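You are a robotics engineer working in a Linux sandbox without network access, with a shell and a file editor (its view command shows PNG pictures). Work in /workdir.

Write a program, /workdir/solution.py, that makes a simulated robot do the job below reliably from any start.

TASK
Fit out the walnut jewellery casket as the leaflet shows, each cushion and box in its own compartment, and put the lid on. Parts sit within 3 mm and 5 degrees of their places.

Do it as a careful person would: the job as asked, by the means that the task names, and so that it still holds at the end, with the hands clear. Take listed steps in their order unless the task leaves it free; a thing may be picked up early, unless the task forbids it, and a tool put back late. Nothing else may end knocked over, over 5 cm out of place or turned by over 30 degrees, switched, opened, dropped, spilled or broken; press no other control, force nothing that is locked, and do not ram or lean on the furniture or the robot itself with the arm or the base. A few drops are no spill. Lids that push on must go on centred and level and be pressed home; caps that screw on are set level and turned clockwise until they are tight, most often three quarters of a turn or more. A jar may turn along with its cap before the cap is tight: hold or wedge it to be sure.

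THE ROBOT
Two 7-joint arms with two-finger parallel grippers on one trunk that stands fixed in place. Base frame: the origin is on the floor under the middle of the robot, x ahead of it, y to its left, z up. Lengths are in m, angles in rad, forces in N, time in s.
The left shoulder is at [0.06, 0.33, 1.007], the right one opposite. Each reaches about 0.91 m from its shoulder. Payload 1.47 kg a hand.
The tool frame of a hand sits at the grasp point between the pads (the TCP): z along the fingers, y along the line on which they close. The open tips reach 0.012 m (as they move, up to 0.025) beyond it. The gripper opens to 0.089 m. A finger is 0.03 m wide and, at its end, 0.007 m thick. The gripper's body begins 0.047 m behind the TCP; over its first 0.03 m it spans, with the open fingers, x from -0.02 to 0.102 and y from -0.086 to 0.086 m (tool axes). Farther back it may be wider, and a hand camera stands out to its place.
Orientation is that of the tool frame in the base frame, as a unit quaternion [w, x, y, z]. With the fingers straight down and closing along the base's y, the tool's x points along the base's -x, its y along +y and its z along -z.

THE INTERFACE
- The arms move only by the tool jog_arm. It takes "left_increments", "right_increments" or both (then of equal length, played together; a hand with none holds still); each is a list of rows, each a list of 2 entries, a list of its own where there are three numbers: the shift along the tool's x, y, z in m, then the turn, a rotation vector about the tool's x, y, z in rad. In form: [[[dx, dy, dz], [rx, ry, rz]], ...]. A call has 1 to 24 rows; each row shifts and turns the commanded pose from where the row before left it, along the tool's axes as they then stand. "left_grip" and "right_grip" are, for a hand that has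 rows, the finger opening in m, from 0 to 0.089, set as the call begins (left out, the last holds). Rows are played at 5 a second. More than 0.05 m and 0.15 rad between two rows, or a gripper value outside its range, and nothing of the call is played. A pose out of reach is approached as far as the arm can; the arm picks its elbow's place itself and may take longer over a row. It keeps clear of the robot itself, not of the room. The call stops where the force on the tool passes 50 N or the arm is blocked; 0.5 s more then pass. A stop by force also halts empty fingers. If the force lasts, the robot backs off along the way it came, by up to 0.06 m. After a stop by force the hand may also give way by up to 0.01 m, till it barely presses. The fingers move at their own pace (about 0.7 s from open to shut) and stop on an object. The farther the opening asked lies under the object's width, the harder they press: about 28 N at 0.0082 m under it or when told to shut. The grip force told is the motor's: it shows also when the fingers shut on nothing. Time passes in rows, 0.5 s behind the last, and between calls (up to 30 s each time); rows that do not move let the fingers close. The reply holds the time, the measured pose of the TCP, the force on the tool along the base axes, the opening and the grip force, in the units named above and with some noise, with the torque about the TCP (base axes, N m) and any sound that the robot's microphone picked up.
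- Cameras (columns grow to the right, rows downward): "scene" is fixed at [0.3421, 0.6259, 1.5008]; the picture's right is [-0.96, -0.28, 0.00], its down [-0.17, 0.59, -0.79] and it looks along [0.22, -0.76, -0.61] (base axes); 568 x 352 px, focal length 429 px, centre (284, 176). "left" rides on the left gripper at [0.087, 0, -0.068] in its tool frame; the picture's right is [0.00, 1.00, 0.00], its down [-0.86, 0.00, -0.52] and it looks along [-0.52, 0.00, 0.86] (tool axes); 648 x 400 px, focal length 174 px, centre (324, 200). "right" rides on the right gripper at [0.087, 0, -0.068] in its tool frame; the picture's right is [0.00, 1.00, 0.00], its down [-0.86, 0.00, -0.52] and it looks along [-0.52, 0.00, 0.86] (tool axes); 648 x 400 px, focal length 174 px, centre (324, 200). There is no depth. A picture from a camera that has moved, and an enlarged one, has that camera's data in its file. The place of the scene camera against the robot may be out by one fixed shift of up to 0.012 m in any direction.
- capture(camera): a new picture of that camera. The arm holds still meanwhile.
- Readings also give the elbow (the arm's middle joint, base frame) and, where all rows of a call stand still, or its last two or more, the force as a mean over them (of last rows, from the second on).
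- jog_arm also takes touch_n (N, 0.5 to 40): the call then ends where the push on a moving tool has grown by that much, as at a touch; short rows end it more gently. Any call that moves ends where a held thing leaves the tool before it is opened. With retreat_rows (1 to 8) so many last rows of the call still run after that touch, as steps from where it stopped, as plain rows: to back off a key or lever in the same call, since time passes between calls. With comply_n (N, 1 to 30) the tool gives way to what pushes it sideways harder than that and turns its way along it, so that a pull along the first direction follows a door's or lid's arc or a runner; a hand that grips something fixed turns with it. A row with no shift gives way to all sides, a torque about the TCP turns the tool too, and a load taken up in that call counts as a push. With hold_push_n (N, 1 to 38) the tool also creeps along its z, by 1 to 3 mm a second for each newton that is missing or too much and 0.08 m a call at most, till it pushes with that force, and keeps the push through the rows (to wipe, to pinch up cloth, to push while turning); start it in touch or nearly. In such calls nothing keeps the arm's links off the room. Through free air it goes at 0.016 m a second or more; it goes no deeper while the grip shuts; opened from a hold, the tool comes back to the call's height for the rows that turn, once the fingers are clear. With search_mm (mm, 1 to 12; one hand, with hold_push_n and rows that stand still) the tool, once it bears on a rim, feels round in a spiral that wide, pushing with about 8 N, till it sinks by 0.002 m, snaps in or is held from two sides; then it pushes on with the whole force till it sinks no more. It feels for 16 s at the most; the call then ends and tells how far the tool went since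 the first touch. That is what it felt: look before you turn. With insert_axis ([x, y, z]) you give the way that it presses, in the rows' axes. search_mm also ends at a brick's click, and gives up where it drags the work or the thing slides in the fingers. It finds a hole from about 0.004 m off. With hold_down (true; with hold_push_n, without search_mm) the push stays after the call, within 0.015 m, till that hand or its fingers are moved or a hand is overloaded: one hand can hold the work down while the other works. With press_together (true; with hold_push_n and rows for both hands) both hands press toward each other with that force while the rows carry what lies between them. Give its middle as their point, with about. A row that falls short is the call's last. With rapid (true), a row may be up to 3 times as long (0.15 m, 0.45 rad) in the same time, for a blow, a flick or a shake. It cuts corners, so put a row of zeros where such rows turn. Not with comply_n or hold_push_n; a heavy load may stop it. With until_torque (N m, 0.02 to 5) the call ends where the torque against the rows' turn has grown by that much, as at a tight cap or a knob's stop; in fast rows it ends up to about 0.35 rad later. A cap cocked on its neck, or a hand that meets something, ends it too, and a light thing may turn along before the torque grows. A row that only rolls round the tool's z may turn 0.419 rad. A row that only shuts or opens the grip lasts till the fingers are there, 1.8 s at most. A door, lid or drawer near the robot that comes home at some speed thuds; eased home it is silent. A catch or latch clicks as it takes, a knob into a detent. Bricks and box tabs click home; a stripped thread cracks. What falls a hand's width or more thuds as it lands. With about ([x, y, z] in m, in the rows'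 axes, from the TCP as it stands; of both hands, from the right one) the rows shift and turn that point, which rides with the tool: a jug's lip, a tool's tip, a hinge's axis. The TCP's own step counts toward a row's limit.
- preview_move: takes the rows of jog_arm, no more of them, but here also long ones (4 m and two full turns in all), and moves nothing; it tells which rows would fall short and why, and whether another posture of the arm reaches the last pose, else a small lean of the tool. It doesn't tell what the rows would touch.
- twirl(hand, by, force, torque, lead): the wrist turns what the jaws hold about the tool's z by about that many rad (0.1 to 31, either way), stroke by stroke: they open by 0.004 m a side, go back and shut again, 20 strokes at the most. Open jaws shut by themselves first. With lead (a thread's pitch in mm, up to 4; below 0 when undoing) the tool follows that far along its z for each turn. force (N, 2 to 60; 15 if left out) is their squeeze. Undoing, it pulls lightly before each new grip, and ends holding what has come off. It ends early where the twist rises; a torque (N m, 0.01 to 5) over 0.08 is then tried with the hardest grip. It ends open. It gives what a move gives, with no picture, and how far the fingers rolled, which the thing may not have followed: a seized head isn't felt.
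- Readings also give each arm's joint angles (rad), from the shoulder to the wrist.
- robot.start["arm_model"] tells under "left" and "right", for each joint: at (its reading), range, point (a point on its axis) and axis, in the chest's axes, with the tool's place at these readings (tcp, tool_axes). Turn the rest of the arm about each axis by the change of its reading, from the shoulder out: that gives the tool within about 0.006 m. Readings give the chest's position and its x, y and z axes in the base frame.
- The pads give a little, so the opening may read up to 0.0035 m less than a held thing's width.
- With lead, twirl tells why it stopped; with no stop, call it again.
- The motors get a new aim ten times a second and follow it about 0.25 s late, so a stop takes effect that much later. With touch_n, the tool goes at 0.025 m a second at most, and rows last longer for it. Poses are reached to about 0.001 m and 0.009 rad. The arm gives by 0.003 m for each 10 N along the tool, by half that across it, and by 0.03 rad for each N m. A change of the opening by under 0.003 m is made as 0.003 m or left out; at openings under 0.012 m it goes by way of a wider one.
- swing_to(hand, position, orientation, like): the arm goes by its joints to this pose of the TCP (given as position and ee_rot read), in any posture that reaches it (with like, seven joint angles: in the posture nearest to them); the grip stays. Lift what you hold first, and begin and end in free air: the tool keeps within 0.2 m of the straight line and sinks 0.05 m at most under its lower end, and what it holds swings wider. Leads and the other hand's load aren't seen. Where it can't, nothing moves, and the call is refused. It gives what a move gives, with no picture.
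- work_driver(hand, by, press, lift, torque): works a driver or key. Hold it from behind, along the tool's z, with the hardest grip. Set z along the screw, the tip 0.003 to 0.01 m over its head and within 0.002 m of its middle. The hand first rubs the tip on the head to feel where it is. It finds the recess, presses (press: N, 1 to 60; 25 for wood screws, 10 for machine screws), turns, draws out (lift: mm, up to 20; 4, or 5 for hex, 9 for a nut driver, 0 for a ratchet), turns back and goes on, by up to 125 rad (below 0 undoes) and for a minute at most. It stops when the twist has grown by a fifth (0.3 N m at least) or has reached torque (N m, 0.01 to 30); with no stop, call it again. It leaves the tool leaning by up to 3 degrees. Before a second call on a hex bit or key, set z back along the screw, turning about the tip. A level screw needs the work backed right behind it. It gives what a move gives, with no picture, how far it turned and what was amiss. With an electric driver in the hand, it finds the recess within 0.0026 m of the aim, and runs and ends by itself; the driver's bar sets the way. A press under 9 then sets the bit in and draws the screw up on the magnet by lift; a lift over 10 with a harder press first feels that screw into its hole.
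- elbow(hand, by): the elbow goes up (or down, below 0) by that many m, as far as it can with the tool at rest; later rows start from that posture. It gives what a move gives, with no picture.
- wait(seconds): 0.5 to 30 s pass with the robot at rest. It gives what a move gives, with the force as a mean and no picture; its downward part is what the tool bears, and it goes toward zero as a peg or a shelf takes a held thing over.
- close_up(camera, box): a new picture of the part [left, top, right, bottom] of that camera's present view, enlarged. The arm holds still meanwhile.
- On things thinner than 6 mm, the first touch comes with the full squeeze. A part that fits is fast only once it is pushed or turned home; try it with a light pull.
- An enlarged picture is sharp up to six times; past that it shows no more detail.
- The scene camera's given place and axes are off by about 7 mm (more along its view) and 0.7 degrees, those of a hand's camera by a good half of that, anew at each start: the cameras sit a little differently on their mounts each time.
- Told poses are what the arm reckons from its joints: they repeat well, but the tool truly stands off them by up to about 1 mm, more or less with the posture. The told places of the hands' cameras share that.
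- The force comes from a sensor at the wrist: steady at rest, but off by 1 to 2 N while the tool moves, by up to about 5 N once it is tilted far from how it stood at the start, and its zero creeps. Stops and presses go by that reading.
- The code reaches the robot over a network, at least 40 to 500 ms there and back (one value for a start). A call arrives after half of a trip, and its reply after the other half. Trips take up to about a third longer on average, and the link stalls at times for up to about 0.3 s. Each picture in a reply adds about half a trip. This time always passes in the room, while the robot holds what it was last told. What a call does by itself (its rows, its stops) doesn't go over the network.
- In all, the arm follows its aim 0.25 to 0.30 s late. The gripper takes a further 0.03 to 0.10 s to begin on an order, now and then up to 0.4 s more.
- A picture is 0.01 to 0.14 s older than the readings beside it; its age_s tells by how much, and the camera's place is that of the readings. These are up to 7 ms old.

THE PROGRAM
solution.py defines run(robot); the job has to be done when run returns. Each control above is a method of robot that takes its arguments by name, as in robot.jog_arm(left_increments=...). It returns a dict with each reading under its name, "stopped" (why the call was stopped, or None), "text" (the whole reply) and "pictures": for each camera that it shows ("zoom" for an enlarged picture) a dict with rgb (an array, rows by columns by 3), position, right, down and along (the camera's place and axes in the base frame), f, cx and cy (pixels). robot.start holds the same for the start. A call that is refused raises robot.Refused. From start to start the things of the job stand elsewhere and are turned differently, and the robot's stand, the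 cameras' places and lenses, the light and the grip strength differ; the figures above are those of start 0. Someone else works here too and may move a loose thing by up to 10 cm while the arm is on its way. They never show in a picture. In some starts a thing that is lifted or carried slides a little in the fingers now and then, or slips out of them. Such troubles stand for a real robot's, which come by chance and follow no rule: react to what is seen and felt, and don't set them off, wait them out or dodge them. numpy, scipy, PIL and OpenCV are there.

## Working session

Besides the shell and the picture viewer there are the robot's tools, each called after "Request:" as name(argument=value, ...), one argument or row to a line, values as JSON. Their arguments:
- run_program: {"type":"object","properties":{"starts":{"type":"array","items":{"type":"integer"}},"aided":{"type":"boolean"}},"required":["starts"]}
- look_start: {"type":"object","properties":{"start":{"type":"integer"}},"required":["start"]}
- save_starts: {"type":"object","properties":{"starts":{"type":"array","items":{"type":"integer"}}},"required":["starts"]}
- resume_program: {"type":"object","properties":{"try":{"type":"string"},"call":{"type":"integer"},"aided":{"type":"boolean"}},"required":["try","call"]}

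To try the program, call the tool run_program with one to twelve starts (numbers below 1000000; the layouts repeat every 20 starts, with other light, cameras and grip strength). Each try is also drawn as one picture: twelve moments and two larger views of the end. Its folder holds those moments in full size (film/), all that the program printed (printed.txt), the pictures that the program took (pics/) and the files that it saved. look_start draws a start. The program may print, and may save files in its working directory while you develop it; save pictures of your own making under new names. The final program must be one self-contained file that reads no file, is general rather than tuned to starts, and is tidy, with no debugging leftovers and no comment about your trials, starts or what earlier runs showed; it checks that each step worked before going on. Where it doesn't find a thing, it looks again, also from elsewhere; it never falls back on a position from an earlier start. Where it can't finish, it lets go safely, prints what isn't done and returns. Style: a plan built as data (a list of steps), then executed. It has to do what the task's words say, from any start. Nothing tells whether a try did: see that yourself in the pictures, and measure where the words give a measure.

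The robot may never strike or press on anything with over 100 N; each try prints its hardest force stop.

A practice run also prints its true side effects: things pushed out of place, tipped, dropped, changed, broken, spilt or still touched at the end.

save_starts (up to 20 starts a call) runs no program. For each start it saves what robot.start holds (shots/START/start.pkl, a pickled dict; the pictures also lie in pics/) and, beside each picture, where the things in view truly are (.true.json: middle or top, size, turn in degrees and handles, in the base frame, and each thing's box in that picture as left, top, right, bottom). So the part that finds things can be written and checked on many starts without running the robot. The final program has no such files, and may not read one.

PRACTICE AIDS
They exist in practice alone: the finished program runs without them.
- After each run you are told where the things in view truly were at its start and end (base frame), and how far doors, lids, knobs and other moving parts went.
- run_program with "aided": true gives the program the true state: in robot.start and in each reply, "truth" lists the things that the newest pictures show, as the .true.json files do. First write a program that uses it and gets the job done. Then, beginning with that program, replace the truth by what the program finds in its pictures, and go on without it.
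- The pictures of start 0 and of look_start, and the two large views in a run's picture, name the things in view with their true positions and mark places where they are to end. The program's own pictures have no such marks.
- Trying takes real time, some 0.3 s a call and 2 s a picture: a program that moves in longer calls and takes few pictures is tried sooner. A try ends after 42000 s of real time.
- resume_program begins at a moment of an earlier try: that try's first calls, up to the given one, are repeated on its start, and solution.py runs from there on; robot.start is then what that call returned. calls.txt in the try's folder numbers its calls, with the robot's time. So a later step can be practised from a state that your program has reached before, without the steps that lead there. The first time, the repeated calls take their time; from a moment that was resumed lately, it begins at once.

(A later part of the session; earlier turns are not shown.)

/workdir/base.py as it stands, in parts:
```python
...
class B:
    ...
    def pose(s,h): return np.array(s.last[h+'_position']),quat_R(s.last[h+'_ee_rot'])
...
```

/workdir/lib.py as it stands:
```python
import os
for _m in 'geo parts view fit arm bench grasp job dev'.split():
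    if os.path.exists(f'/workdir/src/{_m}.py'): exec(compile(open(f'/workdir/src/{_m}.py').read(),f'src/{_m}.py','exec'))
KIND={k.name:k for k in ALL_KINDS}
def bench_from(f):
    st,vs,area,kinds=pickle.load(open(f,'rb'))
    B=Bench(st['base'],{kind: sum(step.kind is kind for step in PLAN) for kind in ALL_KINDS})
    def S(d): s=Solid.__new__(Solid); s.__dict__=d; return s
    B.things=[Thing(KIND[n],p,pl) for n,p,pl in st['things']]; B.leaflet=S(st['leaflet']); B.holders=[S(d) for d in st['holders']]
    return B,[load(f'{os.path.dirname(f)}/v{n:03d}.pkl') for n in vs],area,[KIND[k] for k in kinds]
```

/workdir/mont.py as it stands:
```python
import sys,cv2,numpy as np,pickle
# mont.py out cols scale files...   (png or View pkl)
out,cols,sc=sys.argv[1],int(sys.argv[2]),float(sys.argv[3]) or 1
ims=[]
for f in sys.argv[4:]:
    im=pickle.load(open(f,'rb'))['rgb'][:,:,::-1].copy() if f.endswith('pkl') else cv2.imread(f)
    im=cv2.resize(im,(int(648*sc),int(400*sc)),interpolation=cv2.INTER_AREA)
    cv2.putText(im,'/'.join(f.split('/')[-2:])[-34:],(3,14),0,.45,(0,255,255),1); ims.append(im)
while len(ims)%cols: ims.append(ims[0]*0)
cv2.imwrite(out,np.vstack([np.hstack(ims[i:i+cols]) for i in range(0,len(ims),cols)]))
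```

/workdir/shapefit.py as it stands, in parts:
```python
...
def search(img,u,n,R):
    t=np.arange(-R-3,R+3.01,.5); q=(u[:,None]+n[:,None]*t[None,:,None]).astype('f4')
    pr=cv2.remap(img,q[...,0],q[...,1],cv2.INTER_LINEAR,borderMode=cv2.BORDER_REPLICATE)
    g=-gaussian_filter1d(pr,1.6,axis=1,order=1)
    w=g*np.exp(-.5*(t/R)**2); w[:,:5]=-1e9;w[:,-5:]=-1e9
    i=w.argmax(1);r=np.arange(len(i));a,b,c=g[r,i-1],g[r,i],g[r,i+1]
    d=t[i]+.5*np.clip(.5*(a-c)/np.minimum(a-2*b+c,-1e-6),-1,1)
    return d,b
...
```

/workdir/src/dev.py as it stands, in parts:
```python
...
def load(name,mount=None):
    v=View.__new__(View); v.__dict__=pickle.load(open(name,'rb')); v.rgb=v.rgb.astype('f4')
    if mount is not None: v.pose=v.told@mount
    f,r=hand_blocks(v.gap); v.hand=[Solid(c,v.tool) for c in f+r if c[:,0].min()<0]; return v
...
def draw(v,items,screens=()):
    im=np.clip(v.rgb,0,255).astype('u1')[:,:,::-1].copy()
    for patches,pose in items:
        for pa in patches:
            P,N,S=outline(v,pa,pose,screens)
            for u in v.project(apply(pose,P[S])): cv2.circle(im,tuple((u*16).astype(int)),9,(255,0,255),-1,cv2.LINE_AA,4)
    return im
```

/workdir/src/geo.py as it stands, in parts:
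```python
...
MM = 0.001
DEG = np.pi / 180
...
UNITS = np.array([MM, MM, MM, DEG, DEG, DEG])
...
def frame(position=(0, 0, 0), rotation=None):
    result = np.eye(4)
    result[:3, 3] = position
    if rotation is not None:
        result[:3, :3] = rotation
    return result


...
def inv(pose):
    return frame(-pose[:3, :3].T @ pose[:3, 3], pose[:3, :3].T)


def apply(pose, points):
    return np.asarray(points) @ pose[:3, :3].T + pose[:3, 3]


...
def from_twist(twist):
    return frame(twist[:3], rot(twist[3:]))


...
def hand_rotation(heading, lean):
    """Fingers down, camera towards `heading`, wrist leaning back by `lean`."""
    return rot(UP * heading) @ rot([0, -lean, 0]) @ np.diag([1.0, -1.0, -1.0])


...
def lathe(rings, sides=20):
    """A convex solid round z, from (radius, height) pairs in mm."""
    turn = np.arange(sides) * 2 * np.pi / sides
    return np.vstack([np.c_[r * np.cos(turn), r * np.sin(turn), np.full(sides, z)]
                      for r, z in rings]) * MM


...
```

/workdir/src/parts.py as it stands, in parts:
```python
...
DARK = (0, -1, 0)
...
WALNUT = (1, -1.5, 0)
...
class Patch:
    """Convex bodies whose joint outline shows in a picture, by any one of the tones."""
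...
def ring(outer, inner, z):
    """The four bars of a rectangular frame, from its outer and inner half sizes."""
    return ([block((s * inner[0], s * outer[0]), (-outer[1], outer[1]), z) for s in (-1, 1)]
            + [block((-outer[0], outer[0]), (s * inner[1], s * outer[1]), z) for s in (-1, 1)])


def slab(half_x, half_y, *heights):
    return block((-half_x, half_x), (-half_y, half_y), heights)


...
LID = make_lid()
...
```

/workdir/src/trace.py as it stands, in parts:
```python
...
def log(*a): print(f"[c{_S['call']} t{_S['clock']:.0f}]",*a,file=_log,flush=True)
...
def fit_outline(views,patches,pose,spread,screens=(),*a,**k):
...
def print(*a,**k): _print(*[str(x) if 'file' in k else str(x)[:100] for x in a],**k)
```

View /workdir/v/a.png

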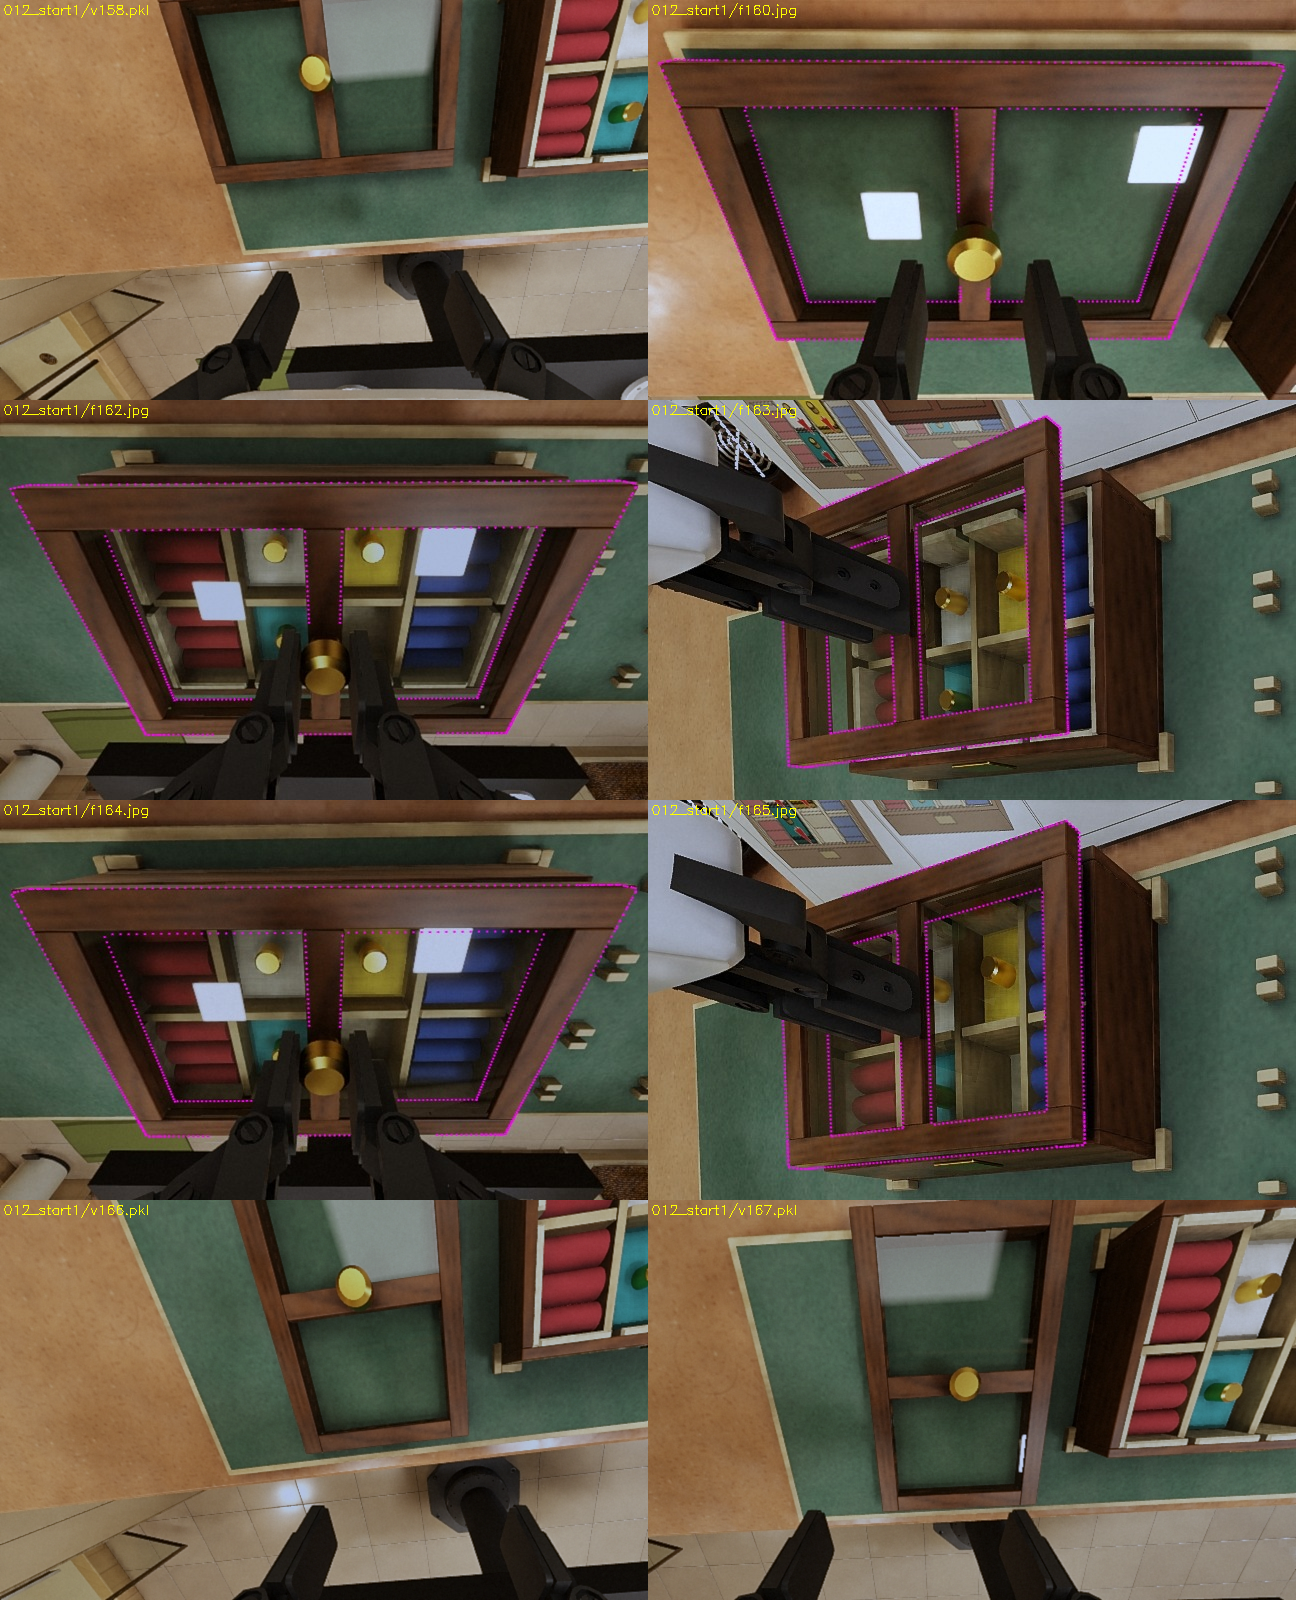

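```bash
cd /workdir && sed -n 1,110p runs/012_start14/log.txt | cut -c1-190 | grep -v "casket q"
```

```text
[c23 t43] cal right [-1.99, -0.08, -0.33, 0.17, -0.08, -0.28] [635.91, 65.74, 833.18, 0.0, 0.0, -4.73] leaf 227.0
[c37 t68] cal left [-0.14, 2.77, 3.26, 0.26, -0.08, 0.05] [635.74, 65.82, 832.8, 0.0, 0.0, -4.66] leaf 147.0
[c41 t75]  scan [16, 17] 3s lid[23, 338, -1, 0, 0, 175] teal box[-108, 100, 0, 0, 0, 90] yellow box[-62, 176, 0, 0, 0, 170] white box[-115, 333, 0, 0, 0, 81]
[c45 t84]  scan [18, 19] 2s teal box[-108, 100, 0, 0, 0, 90]
[c49 t92]  scan [20, 21] 3s red cushion[67, -434, -1, 20, -6, 38] red cushion[-24, -429, 0, 0, 0, 88] blue cushion[-84, -440, -4, 15, -15, 88] blue cushion[-7, -325, 0, 0, 0, -1] long divide
[c49 t92] STEP long divider, lengthwise
[c53 t100]  scan [22, 23] 1s long divider[65, -255, 0, 0, 0, 90]
[c53 t100]  pick long divider[65, -255, 0, 0, 0, 90] right at [-27.0, 0.0, 42.0] head 0 lean 10 w 0.005 0.019 drop 0.0
[c55 t105]     fit [24]  q0.87 s1.00 [-0.29, -0.06, -0.17, -0.13, -0.07, -0.0]
[c62 t116]   feel False left [0.0, -0.16, 0.23] F [-0.2, -0.1, 0.1] T [0.01, -0.02, -0.01]
[c63 t116]     fit [25]  q0.93 s0.95 [0.51, 0.07, -0.1, -0.14, -0.11, -0.01]
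[c65 t119]  picked gap 0.0047 26.2 F [0.1, 0.0, -0.4]
[c70 t130]     fit [26, 27]  q0.82 s0.81 [-0.0, -0.47, 0.01, -0.03, 0.36, 0.12]
[c70 t130]   held vs goal [0.12, -0.1, 53.53, -0.34, 0.04, 0.11] slip [-0.0, -0.47, 0.01, -0.03, 0.36, 0.12]
[c78 t138]     fit [28, 29]  q0.83 s0.81 [-0.01, 0.15, 0.02, -0.03, -0.06, -0.06]
[c78 t138]   held vs goal [-0.34, -0.51, 40.85, -0.11, -0.42, 0.07] slip [-0.01, -0.33, 0.04, -0.06, 0.3, 0.06]
[c86 t146]     fit [30, 31]  q0.85 s0.78 [-0.12, -0.08, 0.01, -0.03, -0.09, 0.01]
[c86 t146]   held vs goal [-0.26, -0.33, 41.32, -0.18, -0.43, -0.41] slip [-0.13, -0.4, 0.05, -0.09, 0.21, 0.07]
[c94 t154]     fit [32, 33]  q0.89 s0.77 [-0.15, 0.1, -0.1, -0.03, 0.01, 0.08]
[c94 t154]   held vs goal [-0.17, 0.02, 40.1, 0.04, 0.24, 0.11] slip [-0.27, -0.3, -0.05, -0.12, 0.22, 0.15]
[c95 t159]   feel False left [1.04, -0.09, -2.37] F [-0.8, 0.2, 2.7] T [-0.29, 0.04, -0.06] part [0.67, -0.04, 0.06, -0.27, -0.1, 0.16]
[c99 t163]     fit [34, 35]  q0.96 s0.94 [1.41, -0.86, -0.2, -1.48, -0.04, 0.02]
[c99 t163]   lies [1.41, -0.86, -0.2, -1.48, -0.04, 0.02]
[c99 t163] STEP short divider, right slots
[c103 t169]  scan [36, 37] 1s blue cushion[-7, -325, 0, 0, 0, 0] short divider[-42, -220, 0, 0, 0, 90]
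[c103 t169]  pick short divider[-42, -220, 0, 0, 0, 90] right at [-27.0, 0.0, 40.0] head 0 lean 0 w 0.005 0.019 drop 0.0
[c105 t175]     fit [38]  q1.00 s1.00 [0.02, 0.17, -0.18, -0.16, -0.09, -0.03]
[c112 t185]   feel False left [-0.2, -0.37, 0.15] F [-0.4, 0.3, 0.0] T [-0.04, -0.07, 0.01]
[c113 t185]     fit [39]  q1.00 s1.00 [-0.09, -0.12, -0.01, -0.19, 0.02, 0.02]
[c116 t190]  picked gap 0.0047 26.9 F [-0.3, 0.1, -0.2]
[c119 t195]     fit [40, 41]  q0.82 s0.82 [0.56, -0.27, 0.34, 0.0, -0.1, -0.04]
[c119 t195]   held vs goal [1.6, -0.25, 52.58, -0.0, 0.01, -0.43] slip [0.56, -0.27, 0.34, 0.0, -0.1, -0.04]
[c127 t203]     fit [42, 43]  q0.87 s0.83 [-0.04, 0.19, -0.11, -0.01, 0.04, -0.06]
[c127 t203]   held vs goal [-0.44, -1.0, 41.07, -0.01, 0.05, -0.03] slip [0.52, -0.07, 0.23, -0.01, -0.06, -0.1]
[c135 t211]     fit [44, 45]  q0.79 s0.82 [-0.03, -0.07, 0.22, -0.01, -0.11, 0.15]
[c135 t211]   held vs goal [0.0, 0.48, 41.48, -0.03, -0.06, 0.12] slip [0.5, -0.14, 0.45, -0.02, -0.18, 0.05]
[c143 t219]     fit [46, 47]  q0.85 s0.82 [0.02, -0.0, 0.09, -0.01, 0.03, -0.05]
[c143 t219]   held vs goal [-0.27, 0.13, 40.57, -0.04, -0.03, -0.39] slip [0.52, -0.15, 0.54, -0.03, -0.15, -0.01]
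[c144 t225]    stop right stopped in row 22 (right hand): the force on the tool changed by as much as was asked; the commanded pose now lies on the row's line, as far along as the tool got [
[c144 t225]   feel True left [0.11, -0.28, -2.56] F [-0.3, 0.1, 0.2] T [-0.02, -0.04, 0.0] part [0.14, 0.28, 0.07, -0.03, -0.03, 0.07]
[c148 t228]     fit [48, 49]  q0.97 s0.89 [-2.77, -0.5, -0.05, -1.29, -0.0, 0.06]
[c148 t228]   lies [-2.77, -0.5, -0.05, -1.29, -0.0, 0.06]
[c150 t233]    stop right stopped in row 12 (right hand): the force on the tool changed by as much as was asked; the commanded pose now lies on the row's line, as far along as the tool got [
[c150 t233]   feel True left [0.11, -0.72, -30.7] F [-0.4, 0.0, 0.8] T [0.02, -0.02, 0.0]
[c153 t235]     fit [50, 51]  q0.98 s0.73 [-2.76, -0.37, -0.02, -1.3, -0.03, 0.06]
[c153 t235]   lies [-2.76, -0.37, -0.02, -1.3, -0.03, 0.06]
[c155 t240]    stop right stopped in row 15 (right hand): the force on the tool changed by as much as was asked; the commanded pose now lies on the row's line, as far along as the tool got [
[c155 t240]   feel True left [0.49, -0.93, -30.57] F [0.0, 0.2, 0.5] T [-0.03, 0.02, 0.0]
[c158 t242]     fit [52, 53]  q0.99 s0.73 [-2.85, -0.31, -0.03, -1.25, -0.07, 0.09]
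[c158 t242]   lies [-2.85, -0.31, -0.03, -1.25, -0.07, 0.09]
[c160 t248]    stop right stopped in row 18 (right hand): the force on the tool changed by as much as was asked; the commanded pose now lies on the row's line, as far along as the tool got [
[c160 t248]   feel True left [0.42, -0.59, -30.89] F [-0.6, 0.0, 1.0] T [0.01, -0.02, 0.0]
[c163 t250]     fit [54, 55]  q0.98 s0.73 [-2.74, -0.38, -0.08, -1.44, -0.05, 0.04]
[c163 t250]   lies [-2.74, -0.38, -0.08, -1.44, -0.05, 0.04]
[c163 t250] TROUBLE the short divider does not sit in its place
[c167 t257]  scan [56, 57] 0s short divider[-97, -220, 0, 0, 0, 90]
[c167 t257]  pick short divider[-97, -220, 0, 0, 0, 90] right at [-27.0, 0.0, 40.0] head 0 lean 0 w 0.005 0.019 drop 0.0
[c169 t261]     fit [58]  q1.00 s1.00 [-0.02, 0.31, -0.16, -0.03, -0.1, -0.01]
[c176 t271]   feel False left [-0.83, -0.31, -0.33] F [0.0, -0.2, -0.1] T [0.02, 0.0, 0.0]
[c177 t271]     fit [59]  q1.00 s1.00 [0.06, -0.23, 0.01, -0.23, -0.02, -0.04]
[c184 t282]  picked gap 0.0047 26.2 F [0.0, 0.1, -0.8]
[c187 t286]     fit [60, 61]  q0.85 s0.82 [-0.29, -0.3, 0.54, -0.03, 0.14, 0.08]
[c187 t286]   held vs goal [0.3, -0.6, 53.69, -0.13, -0.2, -0.07] slip [-0.29, -0.3, 0.54, -0.03, 0.14, 0.08]
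[c195 t295]     fit [62, 63]  q0.74 s0.86 [0.27, -0.12, -0.04, -0.02, -0.14, 0.28]
[c195 t295]   held vs goal [-0.03, 0.17, 41.04, 0.3, -0.1, 0.66] slip [-0.02, -0.43, 0.5, -0.05, 0.0, 0.36]
[c203 t302]     fit [64, 65]  q0.84 s0.88 [-0.1, 0.34, 0.12, -0.02, 0.09, -0.15]
[c203 t302]   held vs goal [0.16, 0.1, 40.97, -0.18, -0.02, -0.17] slip [-0.12, -0.08, 0.63, -0.07, 0.09, 0.21]
[c204 t305]    stop right stopped in row 9 (right hand): the force on the tool changed by as much as was asked; the commanded pose now lies on the row's line, as far along as the tool got []
[c204 t305]   feel True left [0.09, -0.44, -32.46] F [-0.1, 0.1, 0.4] T [-0.01, -0.04, 0.0] part [0.05, 0.19, 29.97, -0.18, -0.02, -0.17]
[c213 t314]     fit [66, 67]  q0.89 s0.82 [-0.06, -0.14, 0.07, -0.03, 0.04, -0.06]
[c213 t314]   held vs goal [1.12, -0.23, 40.85, -0.32, 0.01, -0.23] slip [-0.17, -0.22, 0.7, -0.1, 0.13, 0.16]
[c221 t322]     fit [68, 69]  q0.78 s0.85 [0.03, -0.37, -0.26, -0.01, -0.26, 0.23]
[c221 t322]   held vs goal [0.38, -0.79, 41.03, -0.23, -0.13, 0.0] slip [-0.15, -0.6, 0.44, -0.11, -0.13, 0.39]
```

```bash
cd /workdir && grep -n -B3 "TROUBLE\|LOST" runs/012_start10/log.txt | cut -c1-190
```

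```text
33-[c103 t204]     fit [36] casket q0.88 s0.89 [0.47, 2.12, -0.66, -0.11, 0.0, 0.4]
34-[c104 t204]     fit [37] casket q0.80 s0.40 [-1.44, 0.36, 0.39, -0.04, -0.16, -0.03]
35-[c104 t204]     fit [36, 37]  q0.47 s0.85 [-1.07, -2.19, 0.13, 0.0, 1.52, -0.35]
36:[c104 t204] TROUBLE the short divider does not show in the fingers
--
65-[c168 t330]     fit [52] casket q0.89 s0.86 [0.45, 1.92, -0.56, -0.07, -0.01, 0.41]
66-[c169 t330]     fit [53] casket q0.94 s0.43 [-1.28, 0.51, 0.41, -0.05, -0.14, -0.05]
67-[c169 t330]     fit [52, 53]  q0.49 s0.84 [-0.16, -2.79, -0.34, -0.0, 1.5, -0.31]
68:[c169 t330] TROUBLE the short divider does not show in the fingers
--
102-[c248 t474]     fit [70] casket q0.91 s0.80 [0.85, 2.33, -0.47, -0.02, -0.01, 0.42]
103-[c249 t474]     fit [71] casket q0.92 s0.38 [-0.96, 0.13, 0.89, -0.08, -0.16, -0.04]
104-[c249 t474]     fit [70, 71]  q0.49 s0.77 [-1.32, -2.61, -0.82, -0.0, 1.56, -0.38]
105:[c249 t474] TROUBLE the short divider does not show in the fingers
--
179-[c372 t689]  scan [104, 105] 0s red cushion[-96, -326, 0, 0, 0, 0]
180-[c372 t689]  pick red cushion[-96, -326, 0, 0, 0, 0] left at [-2.0, 0.0, 47.0] head 0 lean 27 w 0.043000000000000003 0.057 drop 0.0211
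181-[c374 t693]     fit [106]  q0.00 s1.00 [0.0, 0.0, 0.0, 0.0, 0.0, 0.0]
182:[c374 t693] TROUBLE the red cushion is not where it was
--
318-[c616 t1101]     fit [171] casket q0.00 s0.00 [0.0, 0.0, 0.0, 0.0, 0.0, 0.0]
319-[c617 t1101]     fit [172] casket q0.00 s0.11 [0.0, 0.0, 0.0, 0.0, 0.0, 0.0]
320-[c617 t1101]     fit [171, 172]  q0.46 s0.88 [-0.41, 1.28, 0.94, -0.15, -0.24, 0.03]
321:[c617 t1101] TROUBLE the lid does not show in the fingers
--
330-[c641 t1154]     fit [177] casket q0.00 s0.00 [0.0, 0.0, 0.0, 0.0, 0.0, 0.0]
331-[c642 t1154]     fit [178] casket q0.00 s0.10 [0.0, 0.0, 0.0, 0.0, 0.0, 0.0]
332-[c642 t1154]     fit [177, 178]  q0.45 s0.88 [0.13, 1.15, 0.56, -0.15, -0.36, -0.38]
333:[c642 t1154] TROUBLE the lid does not show in the fingers
--
342-[c670 t1212]     fit [183] casket q0.00 s0.00 [0.0, 0.0, 0.0, 0.0, 0.0, 0.0]
343-[c671 t1212]     fit [184] casket q0.00 s0.10 [0.0, 0.0, 0.0, 0.0, 0.0, 0.0]
344-[c671 t1212]     fit [183, 184]  q0.42 s0.88 [1.1, 1.22, 0.69, -0.01, 0.08, 0.21]
345:[c671 t1212] TROUBLE the lid does not show in the fingers
--
356-[c698 t1272]     fit [193] casket q0.00 s0.00 [0.0, 0.0, 0.0, 0.0, 0.0, 0.0]
357-[c699 t1272]     fit [194] casket q0.00 s0.10 [0.0, 0.0, 0.0, 0.0, 0.0, 0.0]
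358-[c699 t1272]     fit [193, 194]  q0.37 s0.89 [0.69, 1.07, -0.69, 0.03, 0.32, -1.77]
359:[c699 t1272] TROUBLE the lid does not show in the fingers
--
367-[c722 t1323]   feel False left [0.36, -0.09, -0.04] F [0.8, 1.7, -1.0] T [-0.29, 0.08, 0.0]
368-[c723 t1323]     fit [202]  q0.72 s0.80 [-0.04, 0.05, 0.2, -0.07, -0.03, 0.0]
369-[c725 t1327]    stop left stopped in row 6 (left hand): the held thing left the tool; the commanded pose is now the measured one [] F [0.9, 1.9, -0.7] gap 0.0132
370:[c725 t1327] TROUBLE the left arm was stopped: stopped in row 6 (left hand): the held thing left the tool; the commanded pose is now the measured one
371:[c727 t1330] LOST lid[-70, 210, 19, 0, 0, 88]
--
384-[c778 t1421]     fit [222] casket q0.00 s0.00 [0.0, 0.0, 0.0, 0.0, 0.0, 0.0]
385-[c779 t1421]     fit [223] casket q0.00 s0.10 [0.0, 0.0, 0.0, 0.0, 0.0, 0.0]
386-[c779 t1421]     fit [222, 223]  q0.39 s0.89 [0.21, 1.12, 1.65, 0.02, 0.1, -0.33]
387:[c779 t1421] TROUBLE the lid does not show in the fingers
388-[c783 t1435]    stop left stopped in row 13 (left hand): the force on the tool changed by as much as was asked; the commanded pose now lies on the row's line, as far along as the tool go
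389-[c783 t1435]   feel True left [-0.3, 0.51, -3.72] F [1.3, 1.3, -0.4] T [-0.27, 0.25, 0.07] part [-69.79, 208.88, -39.39, -0.04, 0.11, 90.16]
390:[c785 t1439] TROUBLE gave up after 6 tries
```

```bash
cd /workdir && R=runs/012_start14; Q=runs/012_start10; ls $R | grep -v "^[fvu][0-9]"; python mont.py v/a.png 2 1.2 $R/f048.jpg $R/f049.jpg $R/v048.pkl $R/v049.pkl $Q/f036.jpg $Q/f037.jpg; sed -n 1,36p $Q/log.txt | cut -c1-170
```

```text
calls.txt
film
film.png
log.txt
pics
printed.txt
solution.py
[c23 t48] cal right [0.36, 0.53, 5.43, -0.06, -0.07, -0.0] [714.97, 70.08, 823.52, 0.0, 0.0, -5.78] leaf 227.0
[c37 t76] cal left [-1.48, 2.3, 4.76, 0.04, -0.14, -0.24] [714.49, 68.03, 824.3, 0.0, 0.0, -6.18] leaf 174.0
[c41 t84]  scan [16, 17] 2s lid[9, 255, -1, 0, 0, 0] teal box[-109, 100, 0, 0, 0, 90] yellow box[-117, 183, 0, 0, 0, 38] white box[-115, 368, 0, 0, 0, 112]
[c45 t93]  scan [18, 19] 3s teal box[-108, 99, 0, 0, 0, 90] short divider[59, -130, 0, 0, 0, 91]
[c49 t103]  scan [20, 21] 4s red cushion[3, -411, 0, 0, 0, 165] red cushion[-94, -324, 0, 0, 0, 1] blue cushion[-94, -396, 0, 0, 0, 1] blue cushion[-4, -332, 0, 0, 0, -1]
[c49 t103] STEP long divider, lengthwise
[c53 t112]  scan [22, 23] 1s long divider[67, -252, 0, 0, 0, 90]
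[c53 t112]  pick long divider[67, -252, 0, 0, 0, 90] right at [-33.0, 0.0, 44.0] head 0 lean 34 w 0.005 0.019 drop 0.0
[c55 t118]     fit [24]  q0.82 s1.00 [0.63, -0.08, 0.04, -0.0, -0.07, -0.01]
[c62 t129]   feel False left [0.13, -1.06, 0.02] F [-0.3, 0.7, 1.7] T [-0.23, -0.02, -0.03]
[c63 t129]     fit [25]  q0.69 s0.97 [-0.25, 0.08, 0.0, -0.04, 0.01, 0.0]
[c70 t141]  picked gap 0.0048 26.5 F [0.0, 0.6, 1.2]
[c74 t153]     fit [26] casket q0.90 s0.77 [0.17, 2.19, -0.47, -0.09, 0.01, 0.43]
[c75 t153]     fit [27] casket q0.91 s0.56 [-1.33, 0.32, 0.25, -0.01, -0.16, 0.04]
[c75 t153]     fit [26, 27]  q0.64 s0.82 [-3.77, 0.23, -0.67, -0.03, 0.17, -0.36]
[c75 t153]   held vs goal [-3.47, 0.51, 52.79, 0.05, -0.1, -0.51] slip [-3.77, 0.23, -0.67, -0.03, 0.17, -0.36]
[c82 t162]     fit [28] casket q0.92 s0.74 [0.45, 2.13, -0.29, -0.08, 0.02, 0.44]
[c83 t162]     fit [29] casket q0.91 s0.54 [-1.39, 0.3, 0.29, -0.01, -0.17, 0.02]
[c83 t162]     fit [28, 29]  q0.93 s0.79 [-0.37, -0.13, 0.33, -0.03, -0.03, -0.12]
[c83 t162]   held vs goal [-0.45, 0.07, 41.77, -0.07, -0.03, -0.07] slip [-4.14, 0.1, -0.33, -0.06, 0.14, -0.48]
[c84 t169]   feel False left [0.94, 0.25, -2.33] F [-1.4, 0.0, 5.9] T [-0.25, 0.05, -0.02] part [-0.39, -0.33, 0.05, -0.06, -0.19, -0.07]
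[c87 t173]     fit [30] casket q0.86 s0.78 [0.37, 2.09, -0.37, -0.06, 0.02, 0.42]
[c88 t173]     fit [31] casket q0.89 s0.52 [-1.44, 0.34, 0.38, -0.02, -0.15, -0.02]
[c88 t173]     fit [30, 31]  q0.95 s0.95 [0.55, -0.39, -0.06, -0.9, 0.16, -0.14]
[c88 t173]   lies [0.55, -0.39, -0.06, -0.9, 0.16, -0.14]
[c88 t173] STEP short divider, right slots
[c92 t182]  scan [32, 33] 1s red cushion[-94, -324, -1, 0, 0, 0] short divider[-95, -219, -1, 0, 0, 90]
[c92 t182]  pick short divider[-95, -219, -1, 0, 0, 90] right at [-40.0, 0.0, 42.0] head 0 lean 10 w 0.005 0.019 drop 0.0
[c94 t187]     fit [34]  q1.00 s1.00 [-0.04, 0.1, -0.09, 0.0, -0.05, 0.01]
[c98 t195]   feel False left [0.46, 0.27, 0.35] F [-0.1, 0.4, 0.6] T [-0.05, -0.01, 0.01]
[c99 t195]     fit [35]  q1.00 s1.00 [0.2, -0.12, -0.0, 0.0, 0.01, -0.03]
[c101 t199]  picked gap 0.0048 26.4 F [0.0, 0.3, 0.7]
[c103 t204]     fit [36] casket q0.88 s0.89 [0.47, 2.12, -0.66, -0.11, 0.0, 0.4]
[c104 t204]     fit [37] casket q0.80 s0.40 [-1.44, 0.36, 0.39, -0.04, -0.16, -0.03]
[c104 t204]     fit [36, 37]  q0.47 s0.85 [-1.07, -2.19, 0.13, 0.0, 1.52, -0.35]
[c104 t204] TROUBLE the short divider does not show in the fingers
```

View /workdir/v/a.png

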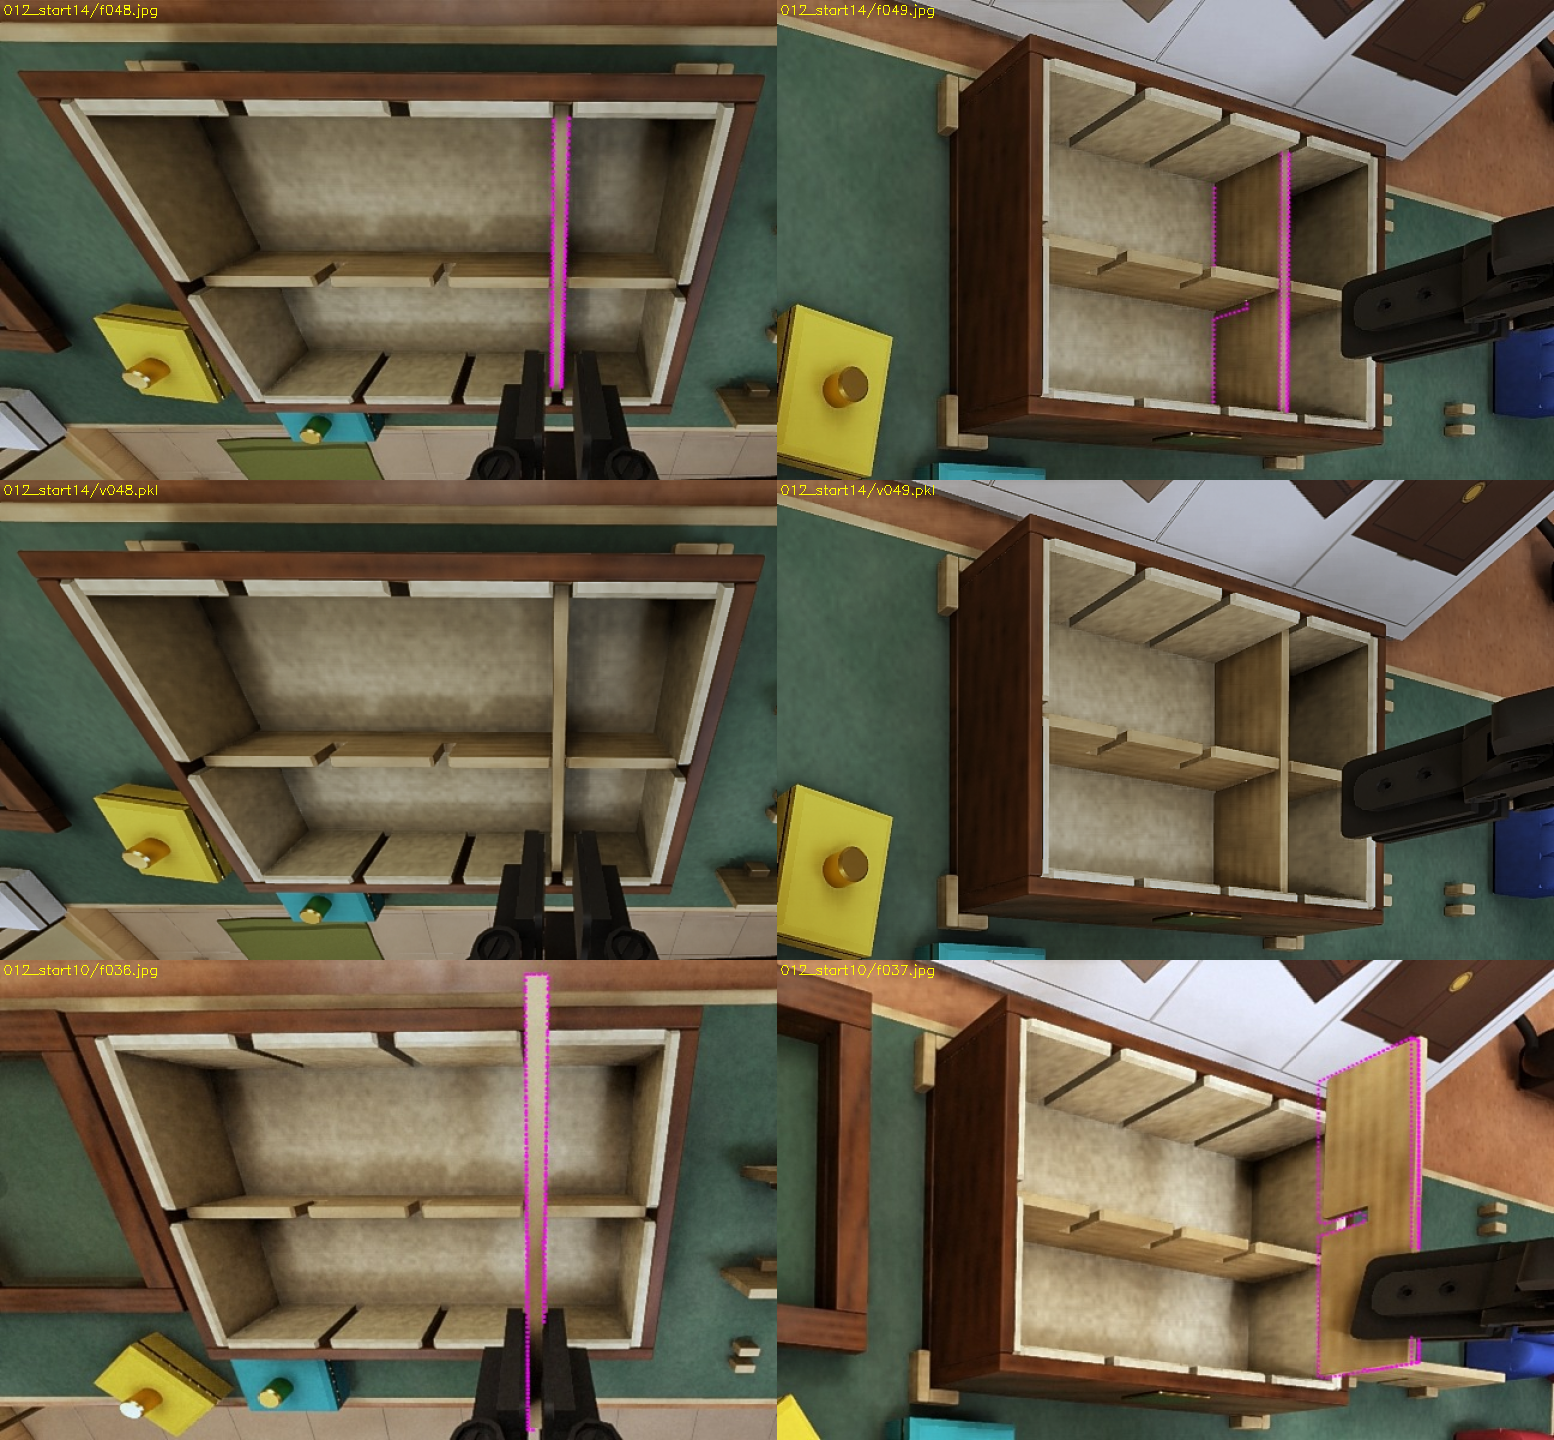

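```bash
cd /workdir && for s in 1 6 10; do echo $s; grep -A12 "pick lid" runs/012_start$s/log.txt | grep "pick lid\|fit \[[0-9]*, " | cut -c1-130; done
cat > t8.py <<'E'
from lib import *
import re,sys
cases=[]
for s in (1,6,10):
    g=None
    for l in open(f'runs/012_start{s}/log.txt'):
        m=re.search(r'pick lid.* at \[(.*)\] head (\S+) lean (\S+)',l)
        if m: g=frame(np.array(eval(m[1]))*MM,hand_rotation(int(m[2])*DEG,int(m[3])*DEG))
        m=re.search(r'fit \[(\d+), (\d+)\]',l)
        if m and g is not None:
            v=load(f'runs/012_start{s}/v{int(m[1]):03d}.pkl'); cases.append((s,v,v.tool@inv(g)))
bars = ring((71, 108.5), (56, 93.5), (6, 13)) + [slab(56, 7, 8, 13)]
tops = ring((71, 108.5), (56, 93.5), (13,)) + [slab(56, 7, 13)]
lip = ring((58.5, 96), (55.5, 93), (0, 6))
knobb = slab(11, 11, 13, 36); knob=lathe([(11,24),(11,34),(9,36)])
V={'old':LID.patches,
 'lowc':[Patch(bars+lip,[WALNUT],0.12,screens=[knobb])],
 'top':[Patch(bars+lip,[WALNUT],0.15,screens=[knobb]),Patch(tops,[WALNUT,(1,0,0)],0.12,screens=[knobb])],
 'toponly':[Patch(tops,[WALNUT,(1,0,0)],0.1,screens=[knobb])],
 'free':[Patch(bars+lip,[WALNUT,DARK,(1,-1,0)],0.1,screens=[knobb])],
 'freetop':[Patch(bars+lip,[WALNUT,DARK,(1,-1,0)],0.1,screens=[knobb]),Patch(tops,[WALNUT,(1,0,0)],0.1,screens=[knobb])],
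}
rng=np.random.default_rng(0); ims=[]
for name,P in V.items():
    out=[]
    for s,v,p in cases:
        ref=fit_outline([v],P,p,(3,3,3,2,4,5),(),(6,4,2.5,1.5,1,.7,.5)); ok=0; qb=0
        for k in range(6):
            q=ref.pose@from_twist(rng.normal(size=6)*UNITS*(3,1,3,.3,3,3))
            f=fit_outline([v],P,q,(3,3,3,2,4,5),(),(8,6,4,2.5,1.5,1,.7))
            e=np.abs(apply(f.pose,LID.corners)-apply(ref.pose,LID.corners)).max()/MM
            ok+=e<1; qb=max(qb,f.quality*(e>1.5))
        out.append(f'{ref.quality:.2f}/{ok}/{qb:.2f}')
        if name=='freetop': ims.append(draw(v,[(P,ref.pose)]))
    print(name,*out)
cv2.imwrite('v/a.png',cv2.resize(np.vstack([np.hstack([ims[1],ims[2]]),np.hstack([ims[-2],ims[-1]])]),None,fx=1.3,fy=1.3))
E
export OMP_NUM_THREADS=1 OPENBLAS_NUM_THREADS=1; time python t8.py
```

```text
1
[c534 t838]  pick lid[10, 255, 0, 0, 0, 0] left at [0.0, 0.0, 44.0] head 0 lean 0 w 0.022 0.036 drop 0.0
[c545 t858]     fit [162, 163]  q0.64 s0.84 [0.24, -0.18, -0.2, -0.14, 0.11, 0.39]
[c553 t867]     fit [164, 165]  q0.38 s0.84 [-1.1, -0.47, 0.04, -0.08, -0.32, 0.0]
6
[c555 t845]  pick lid[11, 255, 0, 0, 0, 0] left at [0.0, 0.0, 44.0] head 0 lean 0 w 0.022 0.036 drop 0.0
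[c571 t868]     fit [166, 167]  q0.38 s0.85 [-0.8, -0.42, 0.15, -0.06, 0.18, 0.32]
[c582 t894]  pick lid[-15, 211, 0, 0, 0, 90] left at [0.0, 0.0, 44.0] head 0 lean 0 w 0.022 0.036 drop 0.0
[c601 t925]     fit [172, 173]  q0.52 s0.85 [-1.18, -0.2, -0.68, 0.06, 0.2, 0.16]
[c609 t934]     fit [174, 175]  q0.36 s0.84 [-0.07, -0.04, 0.23, -0.01, 0.03, -0.01]
[c620 t960]  pick lid[-16, 211, 0, 0, 0, 90] left at [0.0, 0.0, 44.0] head 0 lean 0 w 0.022 0.036 drop 0.0
[c640 t993]     fit [180, 181]  q0.44 s0.85 [-0.36, -0.59, -0.1, -0.04, 0.21, 0.54]
[c651 t1018]  pick lid[-14, 210, 0, 0, 0, 90] left at [0.0, 0.0, 44.0] head 0 lean 0 w 0.022 0.036 drop 0.0
[c671 t1051]     fit [186, 187]  q0.49 s0.85 [-1.37, 0.14, -0.36, 0.14, -0.04, -0.17]
[c682 t1077]  pick lid[-14, 210, 0, 0, 0, 90] left at [0.0, 0.0, 44.0] head 0 lean 0 w 0.022 0.036 drop 0.0
[c694 t1100]     fit [192, 193]  q0.48 s0.84 [-0.95, 0.23, 0.14, 0.17, -0.17, 0.01]
[c729 t1165]  pick lid[-15, 210, 0, 0, 0, 90] left at [0.0, 0.0, 44.0] head 0 lean 0 w 0.022 0.036 drop 0.0
[c742 t1190]     fit [210, 211]  q0.54 s0.84 [-0.62, -0.02, 0.22, 0.1, -0.12, 0.25]
[c750 t1198]     fit [212, 213]  q0.39 s0.84 [-0.19, 0.16, -0.14, 0.03, -0.11, -0.08]
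10
[c605 t1079]  pick lid[9, 255, -1, 0, 0, 0] left at [-0.0, 0.0, 46.0] head -15 lean 10 w 0.022 0.036 drop 0.0
[c617 t1101]     fit [171, 172]  q0.46 s0.88 [-0.41, 1.28, 0.94, -0.15, -0.24, 0.03]
[c627 t1126]  pick lid[-69, 209, -1, 0, 0, 90] left at [-0.0, 0.0, 46.0] head -15 lean 10 w 0.022 0.036 drop 0.0
[c642 t1154]     fit [177, 178]  q0.45 s0.88 [0.13, 1.15, 0.56, -0.15, -0.36, -0.38]
[c652 t1179]  pick lid[-70, 209, -1, 0, 0, 89] left at [-0.0, 0.0, 46.0] head -15 lean 10 w 0.022 0.036 drop 0.0
[c671 t1212]     fit [183, 184]  q0.42 s0.88 [1.1, 1.22, 0.69, -0.01, 0.08, 0.21]
[c689 t1251]  pick lid[-69, 210, -1, 0, 0, 90] left at [-0.0, 0.0, 46.0] head -15 lean 10 w 0.022 0.036 drop 0.0
[c699 t1272]     fit [193, 194]  q0.37 s0.89 [0.69, 1.07, -0.69, 0.03, 0.32, -1.77]
[c717 t1311]  pick lid[-69, 210, -1, 0, 0, 88] left at [-0.0, 0.0, 46.0] head -15 lean 10 w 0.022 0.036 drop 0.0
[c761 t1388]  pick lid[-70, 209, -1, 0, 0, 87] left at [-0.0, 0.0, 46.0] head -15 lean 10 w 0.022 0.036 drop 0.0
[c779 t1421]     fit [222, 223]  q0.39 s0.89 [0.21, 1.12, 1.65, 0.02, 0.1, -0.33]
old 0.73/6/0.00 0.55/6/0.00 0.54/6/0.00 0.53/6/0.00 0.56/6/0.00 0.59/5/0.35 0.57/4/0.31 0.58/4/0.36 0.57/6/0.00 0.54/5/0.00 0.73/6/0.00 0.77/6/0.00 0.72/6/0.00 0.69/6/0.00 0.76/6/0.00
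lowc 0.79/5/0.00 0.65/6/0.00 0.59/4/0.47 0.59/6/0.00 0.66/5/0.35 0.72/4/0.45 0.67/4/0.37 0.61/6/0.00 0.65/4/0.00 0.64/6/0.00 0.80/6/0.00 0.81/5/0.37 0.82/6/0.00 0.76/6/0.00 0.78/6/0.00
top 0.80/6/0.00 0.72/6/0.00 0.71/5/0.00 0.74/5/0.00 0.75/6/0.00 0.78/6/0.00 0.71/6/0.00 0.75/4/0.40 0.75/5/0.59 0.75/6/0.00 0.84/5/0.55 0.84/6/0.00 0.82/6/0.00 0.79/6/0.00 0.83/6/0.00
toponly 0.87/2/0.53 0.92/5/0.00 0.94/6/0.00 0.93/5/0.64 0.95/5/0.73 0.92/5/0.66 0.93/5/0.00 0.94/4/0.64 0.94/6/0.00 0.94/6/0.00 0.94/5/0.46 0.92/6/0.00 0.93/6/0.00 0.94/4/0.40 0.94/6/0.00
free 0.81/5/0.00 0.72/4/0.34 0.70/2/0.53 0.68/3/0.52 0.70/6/0.00 0.76/4/0.38 0.79/4/0.49 0.71/5/0.40 0.75/6/0.00 0.70/4/0.34 0.85/5/0.49 0.85/6/0.00 0.87/6/0.00 0.82/6/0.00 0.85/6/0.00
freetop 0.81/4/0.40 0.78/5/0.33 0.75/5/0.34 0.77/2/0.77 0.80/5/0.46 0.83/6/0.00 0.76/6/0.00 0.78/6/0.00 0.78/6/0.00 0.80/3/0.39 0.86/5/0.39 0.87/6/0.00 0.85/5/0.31 0.83/6/0.00 0.86/6/0.00
real	0m44.003s
user	0m42.173s
sys	0m1.315s
```

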